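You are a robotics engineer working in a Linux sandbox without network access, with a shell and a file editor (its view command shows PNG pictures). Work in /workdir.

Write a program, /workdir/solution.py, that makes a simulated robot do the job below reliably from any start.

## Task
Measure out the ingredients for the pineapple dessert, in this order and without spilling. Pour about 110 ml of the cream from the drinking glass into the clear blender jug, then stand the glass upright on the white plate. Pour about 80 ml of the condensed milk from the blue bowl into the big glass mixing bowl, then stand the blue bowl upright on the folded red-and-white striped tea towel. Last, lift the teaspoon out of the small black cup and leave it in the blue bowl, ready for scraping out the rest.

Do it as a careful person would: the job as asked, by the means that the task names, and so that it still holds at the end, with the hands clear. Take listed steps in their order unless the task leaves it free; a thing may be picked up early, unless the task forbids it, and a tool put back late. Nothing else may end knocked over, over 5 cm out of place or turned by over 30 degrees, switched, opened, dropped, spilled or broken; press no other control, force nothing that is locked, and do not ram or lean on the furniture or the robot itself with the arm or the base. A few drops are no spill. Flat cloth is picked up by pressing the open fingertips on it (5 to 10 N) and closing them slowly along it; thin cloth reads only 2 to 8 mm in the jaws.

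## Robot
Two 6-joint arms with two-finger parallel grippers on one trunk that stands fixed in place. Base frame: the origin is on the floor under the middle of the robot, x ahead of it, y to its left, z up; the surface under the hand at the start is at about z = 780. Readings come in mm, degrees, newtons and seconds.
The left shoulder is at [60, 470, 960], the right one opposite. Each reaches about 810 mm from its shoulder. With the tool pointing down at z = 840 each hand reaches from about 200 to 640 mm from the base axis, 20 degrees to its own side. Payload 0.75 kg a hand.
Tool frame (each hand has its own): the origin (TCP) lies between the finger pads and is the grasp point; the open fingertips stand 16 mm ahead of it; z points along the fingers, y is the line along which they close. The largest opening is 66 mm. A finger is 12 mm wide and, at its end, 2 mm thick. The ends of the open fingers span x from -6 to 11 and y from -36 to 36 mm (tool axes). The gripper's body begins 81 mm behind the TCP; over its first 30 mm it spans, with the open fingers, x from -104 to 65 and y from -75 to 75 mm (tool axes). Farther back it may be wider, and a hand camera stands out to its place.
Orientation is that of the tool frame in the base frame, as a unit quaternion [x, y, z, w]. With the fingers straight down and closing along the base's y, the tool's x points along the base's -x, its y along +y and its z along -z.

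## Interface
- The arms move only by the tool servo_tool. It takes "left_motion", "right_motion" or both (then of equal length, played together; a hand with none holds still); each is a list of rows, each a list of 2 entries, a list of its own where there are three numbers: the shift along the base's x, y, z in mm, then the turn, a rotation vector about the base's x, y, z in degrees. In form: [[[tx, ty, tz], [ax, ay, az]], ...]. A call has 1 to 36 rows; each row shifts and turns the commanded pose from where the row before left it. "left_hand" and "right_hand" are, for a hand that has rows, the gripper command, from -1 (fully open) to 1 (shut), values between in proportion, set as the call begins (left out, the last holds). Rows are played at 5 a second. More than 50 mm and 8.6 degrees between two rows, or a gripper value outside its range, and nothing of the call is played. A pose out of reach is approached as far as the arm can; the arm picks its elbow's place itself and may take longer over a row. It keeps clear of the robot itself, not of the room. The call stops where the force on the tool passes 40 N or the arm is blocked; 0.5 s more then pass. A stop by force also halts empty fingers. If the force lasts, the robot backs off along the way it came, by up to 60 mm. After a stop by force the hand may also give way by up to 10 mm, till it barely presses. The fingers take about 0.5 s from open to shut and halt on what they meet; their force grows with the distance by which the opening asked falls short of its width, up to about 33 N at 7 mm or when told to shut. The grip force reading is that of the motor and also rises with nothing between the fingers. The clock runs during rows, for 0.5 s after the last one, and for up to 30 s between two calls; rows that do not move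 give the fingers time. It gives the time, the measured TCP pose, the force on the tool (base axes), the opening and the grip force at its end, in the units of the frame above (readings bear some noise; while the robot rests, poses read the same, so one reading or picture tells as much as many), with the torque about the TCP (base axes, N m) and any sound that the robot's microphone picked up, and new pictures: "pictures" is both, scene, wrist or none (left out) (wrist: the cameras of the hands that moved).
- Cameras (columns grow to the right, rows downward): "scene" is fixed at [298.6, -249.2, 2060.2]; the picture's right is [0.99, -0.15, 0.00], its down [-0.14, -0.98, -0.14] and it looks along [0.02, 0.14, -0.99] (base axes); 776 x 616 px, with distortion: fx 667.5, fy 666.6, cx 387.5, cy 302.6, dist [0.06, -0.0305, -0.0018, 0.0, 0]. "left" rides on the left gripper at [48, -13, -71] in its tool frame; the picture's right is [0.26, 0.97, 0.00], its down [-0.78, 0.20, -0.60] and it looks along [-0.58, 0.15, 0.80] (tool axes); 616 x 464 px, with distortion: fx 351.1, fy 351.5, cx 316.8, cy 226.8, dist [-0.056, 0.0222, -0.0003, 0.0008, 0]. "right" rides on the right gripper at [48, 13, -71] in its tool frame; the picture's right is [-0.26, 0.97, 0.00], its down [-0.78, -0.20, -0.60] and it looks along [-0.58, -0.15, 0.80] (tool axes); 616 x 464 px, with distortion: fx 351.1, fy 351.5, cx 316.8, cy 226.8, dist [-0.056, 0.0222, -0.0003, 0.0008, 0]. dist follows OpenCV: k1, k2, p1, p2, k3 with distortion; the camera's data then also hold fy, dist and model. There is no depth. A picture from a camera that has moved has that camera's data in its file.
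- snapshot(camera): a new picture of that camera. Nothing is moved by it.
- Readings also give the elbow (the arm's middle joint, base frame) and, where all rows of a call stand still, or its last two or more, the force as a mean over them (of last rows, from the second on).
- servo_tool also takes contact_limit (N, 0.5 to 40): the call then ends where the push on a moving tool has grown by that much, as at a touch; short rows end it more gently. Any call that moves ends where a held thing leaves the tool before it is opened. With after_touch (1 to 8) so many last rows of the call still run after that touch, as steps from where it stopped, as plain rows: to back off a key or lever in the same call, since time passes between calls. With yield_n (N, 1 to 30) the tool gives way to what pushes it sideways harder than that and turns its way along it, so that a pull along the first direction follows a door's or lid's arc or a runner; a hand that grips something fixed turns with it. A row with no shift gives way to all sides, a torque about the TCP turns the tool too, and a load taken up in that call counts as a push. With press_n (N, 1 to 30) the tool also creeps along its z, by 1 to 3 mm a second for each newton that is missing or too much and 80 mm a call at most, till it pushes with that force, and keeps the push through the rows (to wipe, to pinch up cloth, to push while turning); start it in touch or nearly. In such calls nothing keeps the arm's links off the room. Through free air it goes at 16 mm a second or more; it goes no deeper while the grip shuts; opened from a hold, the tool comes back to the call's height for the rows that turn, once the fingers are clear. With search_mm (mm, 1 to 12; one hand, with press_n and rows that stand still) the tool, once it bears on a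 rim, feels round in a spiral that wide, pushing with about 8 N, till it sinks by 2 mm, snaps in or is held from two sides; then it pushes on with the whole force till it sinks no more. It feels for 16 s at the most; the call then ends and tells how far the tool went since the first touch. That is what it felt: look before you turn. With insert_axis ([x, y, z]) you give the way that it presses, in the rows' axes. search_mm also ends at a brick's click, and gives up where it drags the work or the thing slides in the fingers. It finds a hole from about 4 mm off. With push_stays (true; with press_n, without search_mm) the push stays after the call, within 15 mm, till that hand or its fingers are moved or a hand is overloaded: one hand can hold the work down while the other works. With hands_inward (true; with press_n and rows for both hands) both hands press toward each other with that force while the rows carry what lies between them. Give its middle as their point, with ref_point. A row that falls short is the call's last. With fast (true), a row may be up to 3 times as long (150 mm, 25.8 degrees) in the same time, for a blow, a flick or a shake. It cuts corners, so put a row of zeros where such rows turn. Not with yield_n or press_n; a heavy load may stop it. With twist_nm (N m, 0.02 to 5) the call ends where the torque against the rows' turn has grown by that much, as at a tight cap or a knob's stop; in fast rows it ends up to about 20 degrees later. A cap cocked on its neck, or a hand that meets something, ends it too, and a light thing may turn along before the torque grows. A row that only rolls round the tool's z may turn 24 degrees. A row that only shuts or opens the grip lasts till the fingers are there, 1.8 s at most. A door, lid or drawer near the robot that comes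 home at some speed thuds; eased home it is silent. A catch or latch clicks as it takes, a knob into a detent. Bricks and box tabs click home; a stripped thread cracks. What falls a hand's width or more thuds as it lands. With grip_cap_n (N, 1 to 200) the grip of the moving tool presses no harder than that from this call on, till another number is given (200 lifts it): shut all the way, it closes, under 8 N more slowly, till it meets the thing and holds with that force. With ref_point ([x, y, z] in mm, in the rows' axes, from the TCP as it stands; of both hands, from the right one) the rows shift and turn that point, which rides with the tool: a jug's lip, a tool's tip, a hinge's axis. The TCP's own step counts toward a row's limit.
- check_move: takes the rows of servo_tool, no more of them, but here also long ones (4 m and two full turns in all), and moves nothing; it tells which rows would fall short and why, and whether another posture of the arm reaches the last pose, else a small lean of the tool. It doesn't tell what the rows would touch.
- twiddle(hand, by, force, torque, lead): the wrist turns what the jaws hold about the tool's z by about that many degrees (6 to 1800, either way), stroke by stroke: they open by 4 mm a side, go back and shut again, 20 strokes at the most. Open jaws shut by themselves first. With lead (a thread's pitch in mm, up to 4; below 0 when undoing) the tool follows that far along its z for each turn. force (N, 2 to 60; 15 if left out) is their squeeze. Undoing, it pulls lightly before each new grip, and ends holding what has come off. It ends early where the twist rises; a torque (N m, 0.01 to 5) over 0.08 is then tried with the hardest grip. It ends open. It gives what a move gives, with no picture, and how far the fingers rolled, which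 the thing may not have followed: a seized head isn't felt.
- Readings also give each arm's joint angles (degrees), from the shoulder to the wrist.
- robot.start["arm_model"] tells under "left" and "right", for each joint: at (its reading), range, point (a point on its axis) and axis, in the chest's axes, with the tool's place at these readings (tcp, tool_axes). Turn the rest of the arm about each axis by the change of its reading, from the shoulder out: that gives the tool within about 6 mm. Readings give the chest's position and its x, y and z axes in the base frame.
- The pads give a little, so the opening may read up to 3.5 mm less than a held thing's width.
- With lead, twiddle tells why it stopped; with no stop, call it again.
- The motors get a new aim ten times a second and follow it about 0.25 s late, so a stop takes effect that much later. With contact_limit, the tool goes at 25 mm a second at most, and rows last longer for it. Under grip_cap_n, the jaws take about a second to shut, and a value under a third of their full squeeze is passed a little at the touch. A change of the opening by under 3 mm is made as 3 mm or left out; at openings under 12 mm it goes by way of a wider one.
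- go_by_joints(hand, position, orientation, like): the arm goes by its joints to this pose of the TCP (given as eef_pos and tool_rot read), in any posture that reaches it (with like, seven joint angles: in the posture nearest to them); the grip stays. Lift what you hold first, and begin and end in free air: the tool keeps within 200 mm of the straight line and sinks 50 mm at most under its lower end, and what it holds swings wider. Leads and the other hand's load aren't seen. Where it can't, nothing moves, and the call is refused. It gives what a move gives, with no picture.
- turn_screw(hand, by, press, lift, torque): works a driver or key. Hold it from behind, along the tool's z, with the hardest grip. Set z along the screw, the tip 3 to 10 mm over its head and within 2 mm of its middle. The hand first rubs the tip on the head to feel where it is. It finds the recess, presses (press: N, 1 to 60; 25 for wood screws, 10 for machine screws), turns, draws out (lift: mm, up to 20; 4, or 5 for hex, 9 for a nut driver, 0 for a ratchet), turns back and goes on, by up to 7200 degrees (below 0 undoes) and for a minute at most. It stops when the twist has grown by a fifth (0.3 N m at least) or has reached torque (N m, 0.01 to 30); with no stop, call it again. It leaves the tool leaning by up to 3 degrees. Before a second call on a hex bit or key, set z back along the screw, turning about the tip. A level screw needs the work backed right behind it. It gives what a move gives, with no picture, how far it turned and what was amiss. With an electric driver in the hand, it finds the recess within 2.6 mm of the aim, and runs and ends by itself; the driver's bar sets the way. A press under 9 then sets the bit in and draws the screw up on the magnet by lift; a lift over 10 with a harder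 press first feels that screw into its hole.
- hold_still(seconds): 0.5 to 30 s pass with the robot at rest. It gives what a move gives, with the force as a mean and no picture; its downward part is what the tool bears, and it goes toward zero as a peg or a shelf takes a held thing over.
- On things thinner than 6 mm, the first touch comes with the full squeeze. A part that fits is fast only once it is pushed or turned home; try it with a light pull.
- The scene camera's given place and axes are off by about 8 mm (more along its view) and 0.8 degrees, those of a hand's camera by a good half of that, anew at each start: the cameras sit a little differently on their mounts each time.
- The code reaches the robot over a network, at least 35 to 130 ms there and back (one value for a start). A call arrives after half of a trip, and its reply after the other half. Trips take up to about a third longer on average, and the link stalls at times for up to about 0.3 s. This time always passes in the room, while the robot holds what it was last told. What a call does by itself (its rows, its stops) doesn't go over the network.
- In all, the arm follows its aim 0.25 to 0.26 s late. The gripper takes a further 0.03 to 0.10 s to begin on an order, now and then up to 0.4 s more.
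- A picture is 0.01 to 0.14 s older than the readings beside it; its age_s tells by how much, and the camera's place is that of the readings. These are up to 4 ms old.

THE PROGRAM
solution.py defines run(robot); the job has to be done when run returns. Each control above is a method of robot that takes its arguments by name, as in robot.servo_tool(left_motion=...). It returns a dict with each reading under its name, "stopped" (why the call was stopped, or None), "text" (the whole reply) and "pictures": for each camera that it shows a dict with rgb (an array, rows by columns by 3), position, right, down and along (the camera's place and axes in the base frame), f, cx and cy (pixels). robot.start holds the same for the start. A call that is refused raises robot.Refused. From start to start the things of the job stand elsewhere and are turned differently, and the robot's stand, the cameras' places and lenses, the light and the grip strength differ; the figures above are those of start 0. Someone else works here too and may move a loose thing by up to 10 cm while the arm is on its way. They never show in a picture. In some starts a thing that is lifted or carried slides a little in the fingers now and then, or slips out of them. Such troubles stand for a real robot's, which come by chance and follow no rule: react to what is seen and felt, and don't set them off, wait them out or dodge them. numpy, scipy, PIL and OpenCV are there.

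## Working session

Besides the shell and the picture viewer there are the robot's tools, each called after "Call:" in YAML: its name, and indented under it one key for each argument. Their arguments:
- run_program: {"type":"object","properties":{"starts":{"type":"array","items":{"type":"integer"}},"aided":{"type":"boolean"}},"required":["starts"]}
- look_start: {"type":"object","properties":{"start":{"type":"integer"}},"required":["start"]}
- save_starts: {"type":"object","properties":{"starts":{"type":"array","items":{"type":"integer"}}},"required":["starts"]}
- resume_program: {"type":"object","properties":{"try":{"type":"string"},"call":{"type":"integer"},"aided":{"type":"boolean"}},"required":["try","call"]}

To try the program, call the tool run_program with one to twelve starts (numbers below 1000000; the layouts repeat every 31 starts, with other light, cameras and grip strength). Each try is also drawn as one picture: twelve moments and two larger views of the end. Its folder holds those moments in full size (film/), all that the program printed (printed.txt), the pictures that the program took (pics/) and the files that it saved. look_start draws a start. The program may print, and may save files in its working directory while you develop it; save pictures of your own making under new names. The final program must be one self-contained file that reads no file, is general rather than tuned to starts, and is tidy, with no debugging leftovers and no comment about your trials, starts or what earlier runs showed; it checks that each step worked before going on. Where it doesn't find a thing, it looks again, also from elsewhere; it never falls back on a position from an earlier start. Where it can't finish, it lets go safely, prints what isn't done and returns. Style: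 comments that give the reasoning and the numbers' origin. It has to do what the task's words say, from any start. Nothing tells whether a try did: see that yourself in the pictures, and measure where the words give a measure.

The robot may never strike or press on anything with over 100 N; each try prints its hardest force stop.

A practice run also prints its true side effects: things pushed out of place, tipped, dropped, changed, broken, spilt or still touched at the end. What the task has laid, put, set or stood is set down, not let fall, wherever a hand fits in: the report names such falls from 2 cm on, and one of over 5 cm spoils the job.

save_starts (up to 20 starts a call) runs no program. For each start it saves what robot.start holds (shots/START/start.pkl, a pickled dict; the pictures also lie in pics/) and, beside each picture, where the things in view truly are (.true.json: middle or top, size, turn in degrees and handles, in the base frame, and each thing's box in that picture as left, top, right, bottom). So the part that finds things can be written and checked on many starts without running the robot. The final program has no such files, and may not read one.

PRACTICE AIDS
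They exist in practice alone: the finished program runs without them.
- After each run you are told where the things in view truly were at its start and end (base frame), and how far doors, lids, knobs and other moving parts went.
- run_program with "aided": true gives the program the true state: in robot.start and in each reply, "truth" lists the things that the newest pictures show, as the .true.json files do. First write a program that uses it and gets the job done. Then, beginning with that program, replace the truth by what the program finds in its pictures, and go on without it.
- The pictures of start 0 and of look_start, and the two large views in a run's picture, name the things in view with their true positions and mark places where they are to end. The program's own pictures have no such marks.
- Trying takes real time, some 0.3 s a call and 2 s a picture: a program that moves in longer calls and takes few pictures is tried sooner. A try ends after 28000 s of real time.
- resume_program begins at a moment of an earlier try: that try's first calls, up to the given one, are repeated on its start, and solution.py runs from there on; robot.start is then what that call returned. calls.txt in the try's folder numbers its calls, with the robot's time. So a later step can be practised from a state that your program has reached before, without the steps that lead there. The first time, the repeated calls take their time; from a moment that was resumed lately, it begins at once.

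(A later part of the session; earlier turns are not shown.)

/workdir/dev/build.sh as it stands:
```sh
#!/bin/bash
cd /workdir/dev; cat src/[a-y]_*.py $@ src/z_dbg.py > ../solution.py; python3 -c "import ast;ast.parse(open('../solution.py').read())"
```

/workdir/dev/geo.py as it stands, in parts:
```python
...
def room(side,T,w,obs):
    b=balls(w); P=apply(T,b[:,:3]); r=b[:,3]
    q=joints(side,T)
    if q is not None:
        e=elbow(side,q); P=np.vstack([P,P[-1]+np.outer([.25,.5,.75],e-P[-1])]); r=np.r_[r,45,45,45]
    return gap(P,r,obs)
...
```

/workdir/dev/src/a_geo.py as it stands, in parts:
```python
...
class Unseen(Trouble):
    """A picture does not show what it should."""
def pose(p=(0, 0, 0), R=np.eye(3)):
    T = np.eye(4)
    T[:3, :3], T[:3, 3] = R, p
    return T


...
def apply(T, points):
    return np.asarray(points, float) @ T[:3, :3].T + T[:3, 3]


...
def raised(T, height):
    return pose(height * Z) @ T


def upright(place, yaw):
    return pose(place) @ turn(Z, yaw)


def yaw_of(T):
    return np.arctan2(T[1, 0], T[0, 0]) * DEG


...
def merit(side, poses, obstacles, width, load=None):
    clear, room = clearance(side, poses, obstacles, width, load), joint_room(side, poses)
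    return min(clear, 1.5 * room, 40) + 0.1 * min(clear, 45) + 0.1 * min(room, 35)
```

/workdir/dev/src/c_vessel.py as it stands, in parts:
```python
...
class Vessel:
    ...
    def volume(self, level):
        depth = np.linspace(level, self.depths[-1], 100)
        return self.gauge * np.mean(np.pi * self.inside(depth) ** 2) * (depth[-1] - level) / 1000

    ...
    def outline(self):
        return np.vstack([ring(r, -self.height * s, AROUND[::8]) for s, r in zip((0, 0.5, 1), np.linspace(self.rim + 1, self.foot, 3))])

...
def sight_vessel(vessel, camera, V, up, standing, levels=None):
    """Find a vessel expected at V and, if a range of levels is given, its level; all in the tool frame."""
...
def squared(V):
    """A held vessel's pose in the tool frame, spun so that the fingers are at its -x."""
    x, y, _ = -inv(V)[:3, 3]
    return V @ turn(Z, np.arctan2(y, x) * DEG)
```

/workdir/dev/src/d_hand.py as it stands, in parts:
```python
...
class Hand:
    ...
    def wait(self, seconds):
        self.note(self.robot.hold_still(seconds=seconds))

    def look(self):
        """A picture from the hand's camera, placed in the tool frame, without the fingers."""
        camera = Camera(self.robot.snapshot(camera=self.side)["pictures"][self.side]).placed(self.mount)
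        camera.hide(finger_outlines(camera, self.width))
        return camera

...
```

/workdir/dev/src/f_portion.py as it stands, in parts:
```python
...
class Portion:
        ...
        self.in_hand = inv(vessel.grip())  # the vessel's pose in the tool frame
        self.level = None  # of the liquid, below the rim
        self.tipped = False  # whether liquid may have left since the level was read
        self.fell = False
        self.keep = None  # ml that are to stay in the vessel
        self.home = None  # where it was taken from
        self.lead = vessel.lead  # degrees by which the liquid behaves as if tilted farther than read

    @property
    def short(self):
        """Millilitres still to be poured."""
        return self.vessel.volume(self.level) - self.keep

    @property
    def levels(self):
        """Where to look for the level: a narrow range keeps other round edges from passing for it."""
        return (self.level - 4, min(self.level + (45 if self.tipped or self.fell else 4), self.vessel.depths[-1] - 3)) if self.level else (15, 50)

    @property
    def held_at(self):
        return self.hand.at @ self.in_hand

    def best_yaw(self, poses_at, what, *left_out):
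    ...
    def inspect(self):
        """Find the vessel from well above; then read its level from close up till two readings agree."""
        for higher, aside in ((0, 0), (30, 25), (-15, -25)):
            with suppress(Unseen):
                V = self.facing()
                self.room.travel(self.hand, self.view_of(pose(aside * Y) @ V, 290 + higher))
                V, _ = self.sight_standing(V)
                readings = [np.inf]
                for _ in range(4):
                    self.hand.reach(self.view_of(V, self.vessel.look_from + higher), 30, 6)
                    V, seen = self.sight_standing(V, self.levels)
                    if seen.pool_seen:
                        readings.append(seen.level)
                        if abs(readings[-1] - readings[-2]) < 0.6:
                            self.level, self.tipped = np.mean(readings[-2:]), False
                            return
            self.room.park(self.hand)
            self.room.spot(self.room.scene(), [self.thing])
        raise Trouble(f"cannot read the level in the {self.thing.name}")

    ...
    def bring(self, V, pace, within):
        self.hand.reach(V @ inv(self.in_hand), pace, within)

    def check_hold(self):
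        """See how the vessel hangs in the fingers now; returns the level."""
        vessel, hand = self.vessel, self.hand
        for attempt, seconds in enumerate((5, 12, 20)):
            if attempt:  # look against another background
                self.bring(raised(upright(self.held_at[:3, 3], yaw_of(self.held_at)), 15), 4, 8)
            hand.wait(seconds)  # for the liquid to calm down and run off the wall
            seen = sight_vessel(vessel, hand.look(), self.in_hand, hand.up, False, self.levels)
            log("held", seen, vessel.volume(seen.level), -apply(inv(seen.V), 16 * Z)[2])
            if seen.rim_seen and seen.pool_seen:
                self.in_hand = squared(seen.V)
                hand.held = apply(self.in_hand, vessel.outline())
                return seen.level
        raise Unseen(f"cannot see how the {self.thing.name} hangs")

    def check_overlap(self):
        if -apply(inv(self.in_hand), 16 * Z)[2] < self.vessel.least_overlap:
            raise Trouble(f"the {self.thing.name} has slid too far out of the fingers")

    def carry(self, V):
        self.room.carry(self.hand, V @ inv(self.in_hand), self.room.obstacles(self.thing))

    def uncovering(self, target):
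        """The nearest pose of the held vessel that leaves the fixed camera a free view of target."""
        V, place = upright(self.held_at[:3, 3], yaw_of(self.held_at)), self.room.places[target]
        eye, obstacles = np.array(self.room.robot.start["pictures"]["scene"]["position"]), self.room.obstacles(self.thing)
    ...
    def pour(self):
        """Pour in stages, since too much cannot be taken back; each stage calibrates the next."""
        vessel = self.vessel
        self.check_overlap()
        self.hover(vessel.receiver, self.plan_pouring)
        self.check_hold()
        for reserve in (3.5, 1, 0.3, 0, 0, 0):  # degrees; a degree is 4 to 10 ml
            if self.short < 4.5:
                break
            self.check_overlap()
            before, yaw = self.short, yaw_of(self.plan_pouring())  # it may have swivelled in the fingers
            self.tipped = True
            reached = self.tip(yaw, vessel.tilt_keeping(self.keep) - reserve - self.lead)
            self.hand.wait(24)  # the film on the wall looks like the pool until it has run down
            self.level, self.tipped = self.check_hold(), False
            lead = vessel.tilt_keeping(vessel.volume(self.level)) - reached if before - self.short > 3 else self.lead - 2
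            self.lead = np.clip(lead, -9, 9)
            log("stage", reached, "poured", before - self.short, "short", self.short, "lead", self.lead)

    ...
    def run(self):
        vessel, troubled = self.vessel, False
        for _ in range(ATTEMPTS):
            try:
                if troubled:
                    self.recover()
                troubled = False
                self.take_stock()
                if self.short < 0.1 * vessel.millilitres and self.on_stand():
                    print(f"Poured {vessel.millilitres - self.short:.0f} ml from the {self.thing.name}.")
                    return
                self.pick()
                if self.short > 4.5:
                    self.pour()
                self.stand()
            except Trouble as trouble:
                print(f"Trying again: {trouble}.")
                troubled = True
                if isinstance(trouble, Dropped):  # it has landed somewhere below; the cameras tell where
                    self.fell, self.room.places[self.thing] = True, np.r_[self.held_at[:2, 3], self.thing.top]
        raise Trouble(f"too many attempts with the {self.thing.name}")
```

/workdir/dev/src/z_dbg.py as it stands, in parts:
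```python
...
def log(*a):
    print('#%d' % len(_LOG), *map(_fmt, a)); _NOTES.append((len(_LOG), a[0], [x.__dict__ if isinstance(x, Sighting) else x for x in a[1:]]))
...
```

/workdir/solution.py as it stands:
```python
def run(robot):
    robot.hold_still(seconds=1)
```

```bash
cd /workdir/dev; python3 - <<'E'
def sub(p,*pairs):
    s=open(p).read()
    for a,b in pairs:
        assert s.count(a)==1,(p,a,s.count(a))
        s=s.replace(a,b)
    open(p,'w').write(s)
s=open('src/f_portion.py').read()
a=s.index('    def check_hold(self):'); b=s.index('    def check_overlap(self):')
s=s[:a]+'''    def check_hold(self):
        """See how the vessel hangs in the fingers now; returns the level."""
        vessel, hand, sightings = self.vessel, self.hand, []
        V, obstacles = upright(self.held_at[:3, 3], yaw_of(self.held_at)), self.room.obstacles(self.thing)
        for shift, seconds in ((None, 5), (-35 * X, 5), (35 * Y, 12), (-35 * Y, 20)):
            if shift is not None:  # look against another background
                aside = raised(V @ pose(shift), 10)
                self.bring(aside if merit(hand.side, [aside @ inv(self.in_hand)], obstacles, 5, hand.held) > 8 else V, 4, 8)
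            hand.wait(seconds)  # for the liquid to calm down and run off the wall
            seen = sight_vessel(vessel, hand.look(), self.in_hand, hand.up, False, self.levels)
            log("held", seen, vessel.volume(seen.level), -apply(inv(seen.V), 16 * Z)[2])
            if seen.rim_seen and seen.pool_seen:
                sightings.append(seen)
            # An edge behind the glass can only make the pool look too wide, and so too high:
            # after pouring, take the lower of two readings.
            if len(sightings) > (self.tipped and vessel.clear):
                break
        if not sightings:
            raise Unseen(f"cannot see how the {self.thing.name} hangs")
        seen = max(sightings, key=lambda seen: seen.level)
        self.in_hand = squared(seen.V)
        hand.held = apply(self.in_hand, vessel.outline())
        return seen.level

'''+s[b:]
open('src/f_portion.py','w').write(s)
sub('src/f_portion.py',
("""        for higher, aside in ((0, 0), (30, 25), (-15, -25)):
""","""        known = [] if self.tipped or self.fell or not self.level else [self.level]
        for higher, aside in ((0, 0), (30, 25), (-15, -25)):
"""),
("""                            self.level, self.tipped = np.mean(readings[-2:]), False
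                            return
""","""                            self.level, self.tipped = np.mean(readings[-2:] + 2 * known), False
                            return
                if known:  # cream hardly shows against the white plate
                    return
"""),
("""    @property
    def levels(self):""","""    @property
    def poured(self):
        \"\"\"Whether what is missing is no more than a reading's error.\"\"\"
        return self.short < 0.055 * self.vessel.millilitres

    @property
    def levels(self):"""),
("            if self.short < 4.5:\n","            if self.poured:\n"),
("                if self.short > 4.5:\n","                if not self.poured:\n"),
("(3.5, 1, 0.3, 0, 0, 0)","(3.5, 1.2, 0.3, 0, 0, 0)"),
("self.lead = np.clip(lead, -9, 9)","self.lead = np.clip(lead, -10, 10)"),
)
E
./build.sh; python3 -c "
import sys; sys.path.insert(0,'/workdir'); import solution"
```

```text
(no output)
```

Call:
run_program:
  starts: [40,44,48,49,53,62]

```text
start 40: the program ran to its end; ended at 825 s after 295 calls; force stops 0; side effects: none; picture: runs/023_start40/film.png
truly, at the start (base frame, mm): drinking glass middle [534.0, -393.0, 826.0], turned 110.0 degrees; blender jug middle [430.0, -110.0, 891.0], turned -90.0 degrees; side plate middle [302.0, -396.0, 790.0], turned -123.0 degrees; blue bowl middle [460.0, 60.0, 811.0], turned -90.0 degrees; glass mixing bowl middle [490.0, 277.0, 830.0], turned -90.0 degrees; folded tea towel middle [290.0, 50.0, 788.0], turned -90.0 degrees; teaspoon middle [592.0, 74.0, 834.0], turned -75.0 degrees; filler cap middle [320.0, 650.0, 801.0], turned -90.0 degrees; blender lid middle [320.0, 650.0, 792.0], turned -90.0 degrees
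truly, at the end (base frame, mm): drinking glass middle [308.0, -394.0, 832.0], turned 140.0 degrees; blender jug middle [430.0, -110.0, 891.0], turned -90.0 degrees; side plate middle [302.0, -396.0, 790.0], turned -123.0 degrees; blue bowl middle [290.0, 46.0, 827.0], turned -94.0 degrees; glass mixing bowl middle [490.0, 277.0, 830.0], turned -90.0 degrees; folded tea towel middle [290.0, 50.0, 788.0], turned -90.0 degrees; teaspoon middle [295.0, 82.0, 842.0], turned -99.0 degrees; filler cap middle [320.0, 650.0, 801.0], turned -90.0 degrees; blender lid middle [320.0, 650.0, 792.0], turned -90.0 degrees
truly, parts that move: kitchen scale tare button slides from 0 (shut) to 2 (open) mm: -0 at the start, -0 to -0 on the way, -0 at the end; blender speed dial turns from 0 (shut) to 135 (open) degrees: 0 at the start, 0 to 0 on the way, 0 at the end; jug safety pin slides from 0 (shut) to 5 (open) mm: -0 at the start, -0 to -0 on the way, -0 at the end; pulse button slides from 0 (shut) to 3 (open) mm: -0 at the start, -0 to -0 on the way, -0 at the end
225 carry [[0. 0. 0.] 0.50 0] 47.50
#228 held p [-0.2 60.6 11.5] ax [ 28.2  16.7 -47. ] lev 31.68 up [ 28.9  17.8 -46.2] share 0.57 1.00 158.51 21.30
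#231 down 868.60 4.40 -0.60
#232 down 866.00 5.00 -0.50
#233 down 863.20 4.70 -0.20
#234 down 860.40 4.30 0.10
#235 down 858.70 4.40 -0.70
#236 down 855.80 4.70 -0.30
#237 down 852.80 3.30 0.20
#238 down 850.90 4.00 -0.40
#239 down 847.30 3.90 0.70
#240 down 845.50 4.00 -0.00
#241 down 844.50 6.70 -1.50
#242 down 843.60 8.30 -3.10
#243 down 843.20 10.50 -5.20
#247 best grip the blue bowl 18.71 -60
#247 travel 60.62
#249 standing p [-50.2  38.5 185. ] ax [ 31.8  17.  -44.5] lev 0.00 up [ 31.8  17.  -44.5] share 1.00 0.00 516.35
#252 standing p [-29.7   9.8 148.3] ax [ 30.7  19.5 -44.2] lev 31.18 up [ 30.7  19.5 -44.2] share 1.00 1.00 162.98
#254 standing p [-31.5   7.3 147.7] ax [ 30.9  19.8 -44. ] lev 31.20 up [ 30.9  19.8 -44. ] share 1.00 0.97 162.88
#254 RESULT blue bowl 85.06 86.17
#254 travel 110.21
#257 spot tea towel [335.7  39.5 798. ] 0.39
Poured 86 ml from the blue bowl.
#257 travel 319.99
#259 spot black cup [593.7  31.8 836. ] 0.84
#260 spot saucepan [751.9  58.6 878. ] 0.98
#260 spot mixing bowl [487.3 263.8 881. ] 0.96
#260 spot blender jug [ 425.9 -138.7 1001. ] 0.81
#261 find 1.00 [577.9 114.3 881. ] [-7.6 43.2 36.8]
#261 best grip the teaspoon 15.13 
#261 grip [  2.2 -24.9   9.8]
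#261 travel 73.88
#264 spoon 0.97 [580.8 129.3 870.2] [-11.3  42.4  36.8]
#266 spoon 1.00 [578.  125.8 873.7] [-10.7  42.6  36.8]
#266 miss 55 5.94 [578.  125.8 873.7]
#268 spoon 1.00 [578.  124.8 877.7] [-10.9  42.5  36.8]
#268 miss 30 4.59 [578.  124.8 877.7]
#270 spoon 1.00 [577.8 122.8 879.7] [-10.9  42.5  36.8]
#270 miss 0 3.55 [577.8 122.8 879.7]
#274 spoon 0.98 [578.  122.5 879.9] [-11.   42.5  36.8]
#274 miss 0 2.01 [578.  122.5 879.9]
#277 best lay down the teaspoon 28.43 
#277 lay [80 32]
#277 carry [[-28.3  28.3   0. ] 0.50 0] 25.98
#281 standing p [-13.2   4.5 123.9] ax [ 34.4  -7.7 -45.2] lev 0.00 up [ 34.4  -7.7 -45.2] share 0.86 0.00 [293.   53.8 850.9]
#283 standing p [36.6  4.1 96.9] ax [ 34.1  -6.3 -45.6] lev 0.00 up [ 34.1  -6.3 -45.6] share 0.96 0.00 [289.   52.8 848.1]
#285 standing p [53.6  0.4 71.8] ax [ 34.   -6.6 -45.6] lev 0.00 up [ 34.   -6.6 -45.6] share 1.00 0.00 [287.1  51.7 847.5]
#291 best grip the blue bowl 13.62 -60
#291 travel 59.84
#294 standing p [-40.4  31.1 134.6] ax [ 30.5  18.9 -44.7] lev 0.00 up [ 30.5  18.9 -44.7] share 0.98 0.00 [281.   34.1 856.1]
#294 travel 103.84
Done.

start 44: the program ran to its end; ended at 943 s after 373 calls; force stops 0; side effects: none; picture: runs/023_start44/film.png
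truly, at the start (base frame, mm): drinking glass middle [610.0, -291.0, 826.0], turned 12.0 degrees; blender jug middle [323.0, -98.0, 891.0], turned -177.0 degrees; side plate middle [365.0, -408.0, 790.0], turned -125.0 degrees; blue bowl middle [460.0, 110.0, 811.0], turned -90.0 degrees; glass mixing bowl middle [460.0, 310.0, 830.0], turned -90.0 degrees; folded tea towel middle [290.0, 100.0, 788.0], turned -90.0 degrees; teaspoon middle [592.0, 124.0, 834.0], turned -75.0 degrees; filler cap middle [320.0, 700.0, 801.0], turned -90.0 degrees; blender lid middle [320.0, 700.0, 792.0], turned -90.0 degrees
truly, at the end (base frame, mm): drinking glass middle [372.0, -400.0, 832.0], turned 38.0 degrees; blender jug middle [323.0, -98.0, 891.0], turned -177.0 degrees; side plate middle [365.0, -408.0, 790.0], turned -125.0 degrees; blue bowl middle [289.0, 98.0, 827.0], turned -86.0 degrees; glass mixing bowl middle [460.0, 310.0, 830.0], turned -90.0 degrees; folded tea towel middle [290.0, 100.0, 788.0], turned -90.0 degrees; teaspoon middle [327.0, 95.0, 843.0], turned -177.0 degrees; filler cap middle [320.0, 700.0, 801.0], turned -90.0 degrees; blender lid middle [320.0, 700.0, 792.0], turned -90.0 degrees; kitchen scale tare button middle [504.0, 715.0, 799.0], slid to -0.0 (shut 0.0, open 2.0); whisk middle [610.0, 635.0, 807.0], turned 2.0 degrees
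truly, parts that move: kitchen scale tare button slides from 0 (shut) to 2 (open) mm: -0 at the start, -0 to -0 on the way, -0 at the end; blender speed dial turns from 0 (shut) to 135 (open) degrees: 0 at the start, 0 to 0 on the way, 0 at the end; pulse button slides from 0 (shut) to 3 (open) mm: -0 at the start, -0 to -0 on the way, -0 at the end
2
#308 down 872.70 4.90 0.04
#309 down 871.20 5.50 -0.96
#310 down 868.90 3.20 -1.16
#311 down 865.90 4.10 -0.66
#312 down 864.00 4.00 -1.26
#313 down 861.10 3.80 -0.86
#314 down 860.00 4.00 -2.26
#315 down 857.60 4.40 -2.36
#316 down 856.20 7.90 -3.46
#317 down 855.90 9.20 -5.66
#318 down 855.70 12.20 -7.96
#322 best grip the blue bowl 28.87 -60
#322 travel 68.83
#324 standing p [-43.9  24.8 195.9] ax [ 31.2  17.5 -44.7] lev 0.00 up [ 31.2  17.5 -44.7] share 1.00 0.00 516.35
#326 standing p [-26.    4.3 150.5] ax [ 30.6  19.  -44.6] lev 30.63 up [ 30.6  19.  -44.6] share 1.00 1.00 168.02
#328 standing p [-27.9   9.8 141.7] ax [ 31.1  19.4 -44. ] lev 30.65 up [ 31.1  19.4 -44. ] share 1.00 1.00 167.76
#328 RESULT blue bowl 82.22 81.19
#328 travel 98.36
#331 spot tea towel [286.  68. 798.] 0.33
Poured 81 ml from the blue bowl.
#331 travel 310.21
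#333 spot black cup [597.   91.7 836. ] 0.92
#334 spot saucepan [752.9 120.  878. ] 0.98
#334 spot mixing bowl [456.9 297.  881. ] 0.89
#334 spot blender jug [ 306.7 -101.6 1001. ] 0.61
#335 find 1.00 [577.7 169.1 881. ] [-10.6  42.6  36.8]
#335 best grip the teaspoon 22.67 
#335 grip [  0. -30.   0.]
#335 travel 80.74
#338 spoon 1.00 [574.6 185.  865.3] [-14.3  41.5  36.8]
#340 spoon 1.00 [573.7 178.  861. ] [-14.2  41.5  36.8]
#340 miss 55 8.34 [573.7 178.  861. ]
#342 spoon 1.00 [572.3 174.4 864.7] [-14.   41.6  36.8]
#342 miss 30 6.31 [572.3 174.4 864.7]
#347 spoon 1.00 [572.1 171.  869.3] [-13.9  41.6  36.8]
#347 miss 0 7.67 [572.1 171.  869.3]
#349 spoon 1.00 [572.3 172.  870.1] [-14.1  41.6  36.8]
#349 miss 0 1.21 [572.3 172.  870.1]
#352 best lay down the teaspoon 40.00 
#352 lay [30 36]
#352 carry [[0. 0. 0.] 0 0] 26.78
#357 standing p [ -2.7  11.5 140.1] ax [ 28.9  -1.8 -49.4] lev 0.00 up [ 28.9  -1.8 -49.4] share 0.94 0.00 [302.3 109.3 844.3]
#357 best lay down the teaspoon 21.39 
#357 lay [0 36]
#357 carry [[0. 0. 0.] 0.50 0] 28.48
#360 standing p [ 28.8  -7.2 124.7] ax [ 27.7  -2.3 -50.1] lev 0.00 up [ 27.7  -2.3 -50.1] share 0.94 0.00 [300.8 101.  844.8]
#362 standing p [46.   0.5 95.7] ax [ 27.3  -2.2 -50.3] lev 0.00 up [ 27.3  -2.2 -50.3] share 0.95 0.00 [297.1 100.9 845. ]
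#364 standing p [56.5  0.7 66.3] ax [ 27.8  -1.8 -50.1] lev 0.00 up [ 27.8  -1.8 -50.1] share 0.96 0.00 [293.7 100.8 845.1]
#369 best grip the blue bowl 11.03 -55
#369 travel 30.06
#372 standing p [-27.7  24.4 128.8] ax [ 30.6  18.9 -44.6] lev 0.00 up [ 30.6  18.9 -44.6] share 0.97 0.00 [289.1  87.8 865.8]
#372 travel 83.72
Done.

start 48: the program ran to its end; ended at 633 s after 243 calls; force stops 0; side effects: none; picture: runs/023_start48/film.png
truly, at the start (base frame, mm): drinking glass middle [500.0, -396.0, 826.0], turned 37.0 degrees; blender jug middle [400.0, -118.0, 891.0], turned -174.0 degrees; side plate middle [322.0, -404.0, 790.0], turned -94.0 degrees; blue bowl middle [460.0, 110.0, 811.0], turned -90.0 degrees; glass mixing bowl middle [493.0, 341.0, 830.0], turned 83.0 degrees; folded tea towel middle [290.0, 100.0, 788.0], turned -90.0 degrees; teaspoon middle [592.0, 124.0, 834.0], turned -75.0 degrees; filler cap middle [320.0, 700.0, 801.0], turned -90.0 degrees; blender lid middle [320.0, 700.0, 792.0], turned -90.0 degrees
truly, at the end (base frame, mm): drinking glass middle [318.0, -396.0, 832.0], turned 65.0 degrees; blender jug middle [400.0, -118.0, 891.0], turned -174.0 degrees; side plate middle [322.0, -404.0, 790.0], turned -94.0 degrees; blue bowl middle [286.0, 103.0, 827.0], turned -97.0 degrees; glass mixing bowl middle [493.0, 341.0, 830.0], turned 83.0 degrees; folded tea towel middle [290.0, 100.0, 788.0], turned -90.0 degrees; teaspoon middle [321.0, 114.0, 842.0], turned -159.0 degrees; blender lid middle [320.0, 700.0, 792.0], turned -90.0 degrees; whisk middle [610.0, 635.0, 807.0], turned 2.0 degrees
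truly, parts that move: kitchen scale tare button slides from 0 (shut) to 2 (open) mm: -0 at the start, -0 to -0 on the way, -0 at the end; blender speed dial turns from 0 (shut) to 135 (open) degrees: 0 at the start, 0 to 0 on the way, 0 at the end; jug safety pin slides from 0 (shut) to 5 (open) mm: -0 at the start, -0 to -0 on the way, -0 at the end; pulse button slides from 0 (shut) to 3 (open) mm: -0 at the start, -0 to -0 on the way, -0 at the end
[0. 0. 0.] 0 40] 45.18
#174 held p [-2.4 60.2 10.6] ax [ 31.2  17.9 -44.6] lev 29.74 up [ 32.4  18.  -43.7] share 1.00 0.98 176.08 21.68
#177 down 867.10 4.50 -0.24
#178 down 865.80 4.60 -1.44
#179 down 862.90 4.00 -1.04
#180 down 860.40 3.30 -1.04
#181 down 857.70 5.20 -0.84
#182 down 855.60 4.60 -1.24
#183 down 852.00 4.30 -0.14
#184 down 849.60 5.30 -0.24
#185 down 847.60 4.30 -0.74
#186 down 846.90 6.70 -2.54
#187 down 846.40 10.70 -4.54
#191 best grip the blue bowl 23.24 -60
#191 travel 62.01
#193 standing p [-47.7  22.1 181.3] ax [ 31.8  18.  -44.1] lev 0.00 up [ 31.8  18.  -44.1] share 1.00 0.00 516.35
#196 standing p [-34.2   9.5 138.8] ax [ 31.   20.  -43.8] lev 29.35 up [ 31.   20.  -43.8] share 1.00 0.97 179.73
#198 standing p [-33.1   9.4 137.7] ax [ 31.1  19.7 -44. ] lev 29.37 up [ 31.1  19.7 -44. ] share 1.00 0.95 179.52
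#198 RESULT blue bowl 76.46 73.42
#198 travel 100.70
#201 spot tea towel [309.4  99.8 798. ] 0.45
Poured 73 ml from the blue bowl.
#201 travel 296.21
#203 spot black cup [594.2  96.  836. ] 0.92
#204 spot saucepan [753.7 121.4 878. ] 0.96
#204 spot mixing bowl [489.5 343.1 881. ] 0.93
#204 spot blender jug [ 372.  -118.9 1001. ] 0.84
#205 find 1.00 [574.9 173.3 881. ] [-10.6  42.6  36.8]
#205 best grip the teaspoon 28.37 
#205 grip [  2.6 -29.9   9.8]
#205 travel 74.96
#208 spoon 1.00 [579.  170.5 885.9] [-9.4 42.9 36.8]
#210 spoon 1.00 [577.8 171.4 891.8] [-8.9 43.  36.8]
#210 miss 55 7.64 [577.8 171.4 891.8]
#212 spoon 1.00 [578.1 171.8 890.6] [-9.  42.9 36.8]
#212 miss 30 2.08 [578.1 171.8 890.6]
#214 spoon 1.00 [578.8 173.  886.7] [-9.  43.  36.8]
#214 miss 0 4.22 [578.8 173.  886.7]
#219 spoon 1.00 [579.  173.9 886.7] [-9.1 42.9 36.8]
#219 miss 0 3.57 [579.  173.9 886.7]
#221 spoon 1.00 [579.1 173.8 886.6] [-9.  43.  36.8]
#221 miss 0 1.55 [579.1 173.8 886.6]
#224 best lay down the teaspoon 45.65 
#224 lay [20 28]
#224 carry [[0. 0. 0.] 0 0] 28.40
#229 standing p [ 24.4   0.1 116.3] ax [ 28.2  -7.7 -49.3] lev 0.00 up [ 28.2  -7.7 -49.3] share 0.95 0.00 [283.6  99.  868.8]
#231 standing p [42.4  4.3 93. ] ax [ 27.9  -7.6 -49.5] lev 0.00 up [ 27.9  -7.6 -49.5] share 0.96 0.00 [285.  100.1 867.9]
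#233 standing p [55.7 -0.7 67. ] ax [ 27.8  -7.1 -49.6] lev 0.00 up [ 27.8  -7.1 -49.6] share 0.96 0.00 [286.1 100.6 867. ]
#239 best grip the blue bowl 35.11 -60
#239 travel 63.39
#242 standing p [-33.5   7.3 132.9] ax [ 31.5  17.8 -44.5] lev 0.00 up [ 31.5  17.8 -44.5] share 0.98 0.00 [280.2 104.5 860.1]
#242 travel 108.34
Done.

start 49: the program ran to its end; ended at 1014 s after 323 calls; force stops 0; side effects: none; picture: runs/023_start49/film.png
truly, at the start (base frame, mm): drinking glass middle [490.0, -409.0, 826.0], turned 166.0 degrees; blender jug middle [396.0, -89.0, 891.0], turned -1.0 degrees; side plate middle [294.0, -323.0, 790.0], turned 16.0 degrees; blue bowl middle [460.0, 110.0, 811.0], turned -90.0 degrees; glass mixing bowl middle [522.0, 336.0, 830.0], turned -89.0 degrees; folded tea towel middle [290.0, 100.0, 788.0], turned -90.0 degrees; teaspoon middle [592.0, 124.0, 834.0], turned -75.0 degrees; filler cap middle [320.0, 700.0, 801.0], turned -90.0 degrees; blender lid middle [320.0, 700.0, 792.0], turned -90.0 degrees
truly, at the end (base frame, mm): drinking glass middle [296.0, -324.0, 832.0], turned -154.0 degrees; blender jug middle [396.0, -89.0, 891.0], turned -1.0 degrees; side plate middle [294.0, -323.0, 790.0], turned 16.0 degrees; blue bowl middle [289.0, 93.0, 827.0], turned -89.0 degrees; glass mixing bowl middle [522.0, 336.0, 830.0], turned -89.0 degrees; folded tea towel middle [290.0, 100.0, 788.0], turned -90.0 degrees; teaspoon middle [294.0, 127.0, 841.0], turned -97.0 degrees; filler cap middle [320.0, 700.0, 801.0], turned -90.0 degrees; blender lid middle [320.0, 700.0, 792.0], turned -90.0 degrees; whisk middle [610.0, 635.0, 807.0], turned 2.0 degrees
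truly, parts that move: blender speed dial turns from 0 (shut) to 135 (open) degrees: 0 at the start, 0 to 0 on the way, 0 at the end; jug safety pin slides from 0 (shut) to 5 (open) mm: -0 at the start, -0 to -0 on the way, -0 at the end; pulse button slides from 0 (shut) to 3 (open) mm: -0 at the start, -0 to -0 on the way, -0 at the end
tea towel [318.4   8.7 798. ] 0.11
#257 best uncover the tea towel 23.67 
#257 carry [[0. 0. 0.] 0 0] 43.63
#259 spot tea towel [287.  100.2 798. ] 0.67
#259 carry [[0. 0. 0.] 0.50 0] 46.10
#262 held p [-8.9 58.6 29.3] ax [ 24.   21.8 -47.3] lev 30.08 up [ 28.   19.9 -45.8] share 1.00 1.00 172.99 7.55
#265 down 882.00 4.50 -0.32
#266 down 879.20 4.20 -0.02
#267 down 877.70 4.10 -1.02
#268 down 874.20 2.70 -0.02
#269 down 872.70 5.20 -1.02
#270 down 870.00 5.10 -0.82
#271 down 867.10 3.90 -0.42
#272 down 864.40 3.70 -0.22
#273 down 863.50 7.00 -1.82
#274 down 863.10 11.60 -3.92
#275 down 862.70 13.50 -6.02
#279 best grip the blue bowl 25.01 -55
#279 travel 66.79
#281 standing p [-48.4  24.1 186.6] ax [ 30.5  18.8 -44.7] lev 0.00 up [ 30.5  18.8 -44.7] share 1.00 0.00 516.35
#283 standing p [-25.4   7.3 141.7] ax [ 30.4  19.4 -44.5] lev 30.54 up [ 30.4  19.4 -44.5] share 1.00 1.00 168.81
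#285 standing p [-29.5   9.6 134.7] ax [ 31.1  19.5 -44. ] lev 30.56 up [ 31.1  19.5 -44. ] share 1.00 1.00 168.60
#285 RESULT blue bowl 82.68 81.50
#285 travel 93.98
#288 spot tea towel [244.4  96.1 798. ] 0.39
Poured 81 ml from the blue bowl.
#288 travel 311.07
#290 spot black cup [595.2  94.8 836. ] 0.91
#291 spot saucepan [750.7 125.8 878. ] 0.98
#291 spot mixing bowl [515.2 330.6 881. ] 0.96
#291 spot blender jug [ 419.   -84.7 1001. ] 0.67
#292 find 1.00 [575.9 174.1 881. ] [-10.6  42.6  36.8]
#292 best grip the teaspoon 26.25 
#292 grip [  0. -30.   0.]
#292 travel 72.35
#295 spoon 1.00 [576.8 176.8 878.9] [-10.3  42.7  36.8]
#297 spoon 1.00 [578.  175.8 884.6] [-10.5  42.6  36.8]
#297 miss 55 5.75 [578.  175.8 884.6]
#299 spoon 1.00 [578.4 174.8 884.9] [-10.4  42.6  36.8]
#299 miss 30 2.59 [578.4 174.8 884.9]
#301 spoon 1.00 [579.  174.  883.6] [-10.5  42.6  36.8]
#301 miss 0 2.30 [579.  174.  883.6]
#304 best lay down the teaspoon 47.18 
#304 lay [80 28]
#304 carry [[28.3 28.3  0. ] 0 0] 26.87
#308 standing p [ 22.5  -0.4 122.3] ax [ 31.1  -0.3 -48.1] lev 0.00 up [ 31.1  -0.3 -48.1] share 0.95 0.00 [287.7  97.8 857.7]
#310 standing p [46.  -1.1 93.8] ax [ 31.2   0.1 -48. ] lev 0.00 up [ 31.2   0.1 -48. ] share 0.95 0.00 [287.3  96.6 857.2]
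#312 standing p [64.9 -1.5 67.9] ax [ 30.3   0.  -48.6] lev 0.00 up [ 30.3   0.  -48.6] share 1.00 0.00 [287.1  96.2 856.9]
#319 best grip the blue bowl 24.02 -55
#319 travel 71.06
#322 standing p [-27.2  15.  135.6] ax [ 30.4  19.2 -44.6] lev 0.00 up [ 30.4  19.2 -44.6] share 0.98 0.00 [287.5  93.4 860.1]
#322 travel 93.77
Done.

start 53: the program ran to its end; ended at 767 s after 268 calls; force stops 0; side effects: none; picture: runs/023_start53/film.png
truly, at the start (base frame, mm): drinking glass middle [526.0, -337.0, 826.0], turned 93.0 degrees; blender jug middle [430.0, -60.0, 891.0], turned -90.0 degrees; side plate middle [321.0, -327.0, 790.0], turned 79.0 degrees; blue bowl middle [460.0, 110.0, 811.0], turned -90.0 degrees; glass mixing bowl middle [459.0, 334.0, 830.0], turned 175.0 degrees; folded tea towel middle [290.0, 100.0, 788.0], turned -90.0 degrees; teaspoon middle [592.0, 124.0, 834.0], turned -75.0 degrees; filler cap middle [320.0, 700.0, 801.0], turned -90.0 degrees; blender lid middle [320.0, 700.0, 792.0], turned -90.0 degrees
truly, at the end (base frame, mm): drinking glass middle [325.0, -323.0, 832.0], turned 121.0 degrees; blender jug middle [430.0, -60.0, 891.0], turned -90.0 degrees; side plate middle [321.0, -327.0, 790.0], turned 80.0 degrees; blue bowl middle [292.0, 98.0, 827.0], turned -101.0 degrees; glass mixing bowl middle [459.0, 334.0, 830.0], turned 175.0 degrees; folded tea towel middle [290.0, 100.0, 788.0], turned -90.0 degrees; teaspoon middle [255.0, 79.0, 844.0], turned 18.0 degrees; blender lid middle [320.0, 700.0, 792.0], turned -90.0 degrees; whisk middle [610.0, 635.0, 807.0], turned 2.0 degrees
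truly, parts that move: blender speed dial turns from 0 (shut) to 135 (open) degrees: 0 at the start, 0 to 0 on the way, 0 at the end
.30 4.50 -1.15
#207 down 848.90 8.00 -3.25
#208 down 848.20 10.60 -5.05
#212 best grip the blue bowl 23.40 -60
#212 travel 61.68
#214 standing p [-50.1  33.1 185.4] ax [ 32.3  17.  -44.2] lev 0.00 up [ 32.3  17.  -44.2] share 1.00 0.00 516.35
#217 standing p [-36.6   5.8 148.8] ax [ 31.3  19.6 -43.8] lev 31.15 up [ 31.3  19.6 -43.8] share 1.00 0.90 163.26
#219 standing p [-37.4  12.2 142.1] ax [ 31.4  19.  -44. ] lev 31.16 up [ 31.4  19.  -44. ] share 1.00 0.96 163.20
#219 RESULT blue bowl 88.90 86.88
#219 travel 107.70
#222 spot tea towel [312.3  77.1 798. ] 0.42
Poured 87 ml from the blue bowl.
#222 travel 296.37
#224 spot black cup [594.4  80.5 836. ] 0.91
#225 spot saucepan [751.6 108.9 878. ] 0.97
#225 spot mixing bowl [453.5 318.9 881. ] 0.95
#225 spot blender jug [ 430.5  -95.1 1001. ] 0.81
#226 find 1.00 [576.5 161.  881. ] [-7.6 43.2 36.8]
#226 best grip the teaspoon 28.17 
#226 grip [  6.1 -34.6  19.4]
#226 travel 83.66
#229 spoon 1.00 [582.1 182.8 876.4] [-12.6  42.1  36.8]
#231 spoon 1.00 [578.7 175.5 874.8] [-12.2  42.2  36.8]
#231 miss 55 8.10 [578.7 175.5 874.8]
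#233 spoon 1.00 [577.4 172.5 877.3] [-12.   42.2  36.8]
#233 miss 30 4.77 [577.4 172.5 877.3]
#235 spoon 1.00 [576.1 169.7 877.4] [-11.8  42.3  36.8]
#235 miss 0 3.67 [576.1 169.7 877.4]
#237 spoon 1.00 [576.2 169.6 878.2] [-11.8  42.3  36.8]
#237 miss 0 0.98 [576.2 169.6 878.2]
#240 best lay down the teaspoon 44.53 
#240 lay [20 28]
#240 carry [[-28.3  28.3   0. ] 0 40] 26.34
#246 standing p [ 11.6  39.7 123.2] ax [ 28.8 -18.  -46.2] lev 0.00 up [ 28.8 -18.  -46.2] share 0.95 0.00 [303.9 101.6 842.9]
#246 best lay down the teaspoon 33.36 
#246 lay [210 28]
#246 carry [[ 0. 90.  0.] 0.50 0] 25.32
#251 standing p [34.9 20.2 88.9] ax [ 23.7 -17.3 -49.2] lev 0.00 up [ 23.7 -17.3 -49.2] share 0.98 0.00 [293.2  86.3 861.2]
#251 best lay down the teaspoon 45.38 
#251 lay [200 28]
#251 carry [[0. 0. 0.] 0.50 0] 29.62
#254 standing p [ 37.1  13.6 115.1] ax [ 24.  -16.5 -49.4] lev 0.00 up [ 24.  -16.5 -49.4] share 0.98 0.00 [292.6  85.7 862.5]
#257 standing p [50.8  5.3 87.2] ax [ 24.5 -15.9 -49.3] lev 0.00 up [ 24.5 -15.9 -49.3] share 0.98 0.00 [292.7  84.5 861.6]
#259 standing p [62.2 -5.4 65.9] ax [ 24.3 -16.  -49.3] lev 0.00 up [ 24.3 -16.  -49.3] share 0.98 0.00 [293.   83.6 860.9]
#265 best grip the blue bowl 28.42 -60
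#265 travel 99.32
#267 standing p [-35.3  20.6 132. ] ax [ 31.7  17.4 -44.5] lev 0.00 up [ 31.7  17.4 -44.5] share 0.98 0.00 [286.9  79.8 865. ]
#267 travel 106.38
Done.

start 62: the program ran to its end; ended at 777 s after 272 calls; force stops 0; side effects: none; picture: runs/023_start62/film.png
truly, at the start (base frame, mm): drinking glass middle [550.0, -385.0, 826.0], turned -105.0 degrees; blender jug middle [479.0, -186.0, 891.0], turned 170.0 degrees; side plate middle [291.0, -415.0, 790.0], turned 78.0 degrees; blue bowl middle [460.0, 60.0, 811.0], turned -90.0 degrees; glass mixing bowl middle [460.0, 260.0, 830.0], turned -90.0 degrees; folded tea towel middle [290.0, 50.0, 788.0], turned -90.0 degrees; teaspoon middle [592.0, 74.0, 834.0], turned -75.0 degrees; filler cap middle [320.0, 650.0, 801.0], turned -90.0 degrees; blender lid middle [320.0, 650.0, 792.0], turned -90.0 degrees
truly, at the end (base frame, mm): drinking glass middle [291.0, -417.0, 832.0], turned -66.0 degrees; blender jug middle [479.0, -186.0, 891.0], turned 170.0 degrees; side plate middle [291.0, -415.0, 790.0], turned 78.0 degrees; blue bowl middle [285.0, 49.0, 827.0], turned -98.0 degrees; glass mixing bowl middle [460.0, 260.0, 830.0], turned -90.0 degrees; folded tea towel middle [290.0, 50.0, 788.0], turned -90.0 degrees; teaspoon middle [291.0, 86.0, 842.0], turned -99.0 degrees
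truly, parts that move: kitchen scale tare button slides from 0 (shut) to 2 (open) mm: -0 at the start, -0 to -0 on the way, -0 at the end; blender speed dial turns from 0 (shut) to 135 (open) degrees: 0 at the start, 0 to 0 on the way, 0 at the end; jug safety pin slides from 0 (shut) to 5 (open) mm: -0 at the start, -0 to -0 on the way, -0 at the end; pulse button slides from 0 (shut) to 3 (open) mm: -0 at the start, -0 to -0 on the way, -0 at the end
6.00
#202 spot tea towel [348.1  60.8 798. ] 0.17
#202 best uncover the tea towel 23.67 
#202 carry [[0. 0. 0.] 0 0] 34.81
#204 spot tea towel [290.2  59.6 798. ] 0.61
#204 carry [[0. 0. 0.] 0 40] 46.00
#209 held p [-1.6 59.7 13.3] ax [ 27.4  19.6 -46.4] lev 30.18 up [ 27.5  20.2 -46.1] share 0.88 1.00 172.12 21.81
#211 down 868.80 3.70 1.91
#212 down 865.00 3.50 3.21
#213 down 862.80 3.80 2.91
#214 down 860.30 3.80 2.91
#215 down 858.80 4.30 1.91
#216 down 856.80 4.20 1.41
#217 down 854.70 3.40 1.01
#218 down 851.80 3.00 1.41
#219 down 849.50 5.20 1.21
#220 down 848.70 6.30 -0.49
#221 down 848.40 10.90 -2.69
#225 best grip the blue bowl 25.08 -60
#225 travel 57.53
#227 standing p [-44.6  26.3 179.6] ax [ 31.4  17.2 -44.7] lev 0.00 up [ 31.4  17.2 -44.7] share 1.00 0.00 516.35
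#230 standing p [-32.8   7.8 138.5] ax [ 30.6  19.8 -44.3] lev 29.91 up [ 30.6  19.8 -44.3] share 1.00 1.00 174.54
#232 standing p [-32.8   8.2 137.7] ax [ 30.7  19.6 -44.2] lev 29.92 up [ 30.7  19.6 -44.2] share 1.00 1.00 174.43
#232 RESULT blue bowl 77.30 76.10
#232 travel 102.90
#235 spot tea towel [314.9  60.3 798. ] 0.48
Poured 76 ml from the blue bowl.
#235 travel 320.08
#237 spot black cup [595.6  51.7 836. ] 0.83
#238 spot saucepan [752.3  80.6 878. ] 0.62
#238 spot mixing bowl [462.2 263.  881. ] 1.00
#238 spot blender jug [ 456.1 -169.7 1001. ] 0.82
#239 find 0.94 [575.  131.5 881. ] [-13.6  41.7  36.8]
#239 best grip the teaspoon 20.34 
#239 grip [  0. -25.   0.]
#239 travel 73.03
#242 spoon 1.00 [574.6 124.1 874.1] [-8.8 43.  36.8]
#244 spoon 1.00 [577.3 127.4 882.1] [-9.7 42.8 36.8]
#244 miss 55 9.25 [577.3 127.4 882.1]
#247 spoon 1.00 [578.6 127.  883.6] [-9.6 42.8 36.8]
#247 miss 30 1.63 [578.6 127.  883.6]
#250 spoon 0.99 [579.7 126.  883.8] [-9.8 42.8 36.8]
#250 miss 0 0.46 [579.7 126.  883.8]
#253 best lay down the teaspoon 32.03 
#253 lay [80 36]
#253 carry [[-28.3  28.3   0. ] 0.50 0] 26.15
#258 standing p [ 21.7   5.8 127.5] ax [ 28.3  -1.8 -49.8] lev 0.00 up [ 28.3  -1.8 -49.8] share 0.94 0.00 [281.6  54.8 859.7]
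#260 standing p [33.4 -1.4 96.7] ax [ 27.9  -2.  -50. ] lev 0.00 up [ 27.9  -2.  -50. ] share 0.96 0.00 [282.9  54.3 858.8]
#262 standing p [47.9 -2.1 69.7] ax [ 28.2  -2.4 -49.8] lev 0.00 up [ 28.2  -2.4 -49.8] share 0.96 0.00 [284.1  53.4 858.7]
#268 best grip the blue bowl 25.94 -60
#268 travel 62.53
#271 standing p [-22.6  14.7 137.9] ax [ 30.6  18.5 -44.8] lev 0.00 up [ 30.6  18.5 -44.8] share 0.97 0.00 [288.3  58.4 859.5]
#271 travel 101.45
Done.
```

```bash
cd /workdir; ls; ls dev dev/src; wc -l dev/src/*.py; ls runs | tail -20; grep -h "Trying\|Poured\|Done\|Not done" runs/023*/printed.txt
```

```text
dev
pics
runs
shots
solution.py
start0
dev:
base0.py
base1.py
bowl1.py
br.sh
build.sh
c1.jpg
c2.jpg
c3.jpg
cal.py
cal2.py
cams.py
crop.jpg
crop.py
dn.py
eye.py
feas.py
feas2.py
feas3.py
feas4.py
feas5.py
feas6.py
fing.py
geo.py
hs.py
hv.py
hz.py
ids.sh
kin.py
lay.py
m0.jpg
m12.jpg
m24.jpg
mont.py
mt.py
mt2.py
mt3.py
mt4.py
mt5.py
old
prof.py
pv.py
r0.txt
r_1_0.txt
r_1_4.txt
r_2_4.txt
r_3_5.txt
reg.pkl
reg.py
reg.txt
reg2.py
reg_old.txt
rv.py
s.jpg
s2.jpg
s3.jpg
sc1.pkl
sc1.py
sc2.py
sc3.py
sc4.py
sheet.py
simview.py
sl.py
sp2.py
sp3.py
sp4.py
spsh.pkl
src
sv.py
t1.py
t10.py
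t11.py
t12.py
t13.py
t14.py
t15.py
t16.py
t17.py
t18.py
t19.py
t2.py
t20.py
t21.py
t22.py
t23.py
t24.py
t3.py
t4.py
t5.py
t6.py
t7.py
t8.py
t9.py
tr.py
tr.sh
util.py
v.py
vis0.py
x_cal.py
x_spoon1.py
z2.py
zoom.py

dev/src:
a_geo.py
b_eye.py
c_vessel.py
c_zspoon.py
d_hand.py
e_room.py
f_portion.py
g_spoon.py
y_run.py
z_dbg.py
  171 dev/src/a_geo.py
  182 dev/src/b_eye.py
  219 dev/src/c_vessel.py
   63 dev/src/c_zspoon.py
  156 dev/src/d_hand.py
  116 dev/src/e_room.py
  343 dev/src/f_portion.py
  134 dev/src/g_spoon.py
   39 dev/src/y_run.py
   33 dev/src/z_dbg.py
 1456 total
017_start3
017_start7
018_start0
018_start1
018_start12
018_start16
018_start3
018_start7
019_start1
019_start12
019_start16
020_start16
021_start12
022_start1
023_start40
023_start44
023_start48
023_start49
023_start53
023_start62
Poured 116 ml from the drinking glass.
Poured 86 ml from the blue bowl.
Done.
Poured 115 ml from the drinking glass.
Trying again: the blue bowl has slid too far out of the fingers.
Trying again: the blue bowl has slid too far out of the fingers.
Poured 81 ml from the blue bowl.
Done.
Poured 120 ml from the drinking glass.
Poured 73 ml from the blue bowl.
Done.
Trying again: the load slipped out of the right hand.
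Poured 123 ml from the drinking glass.
Poured 81 ml from the blue bowl.
Done.
Poured 105 ml from the drinking glass.
Poured 87 ml from the blue bowl.
Done.
Poured 116 ml from the drinking glass.
Poured 76 ml from the blue bowl.
Done.
```

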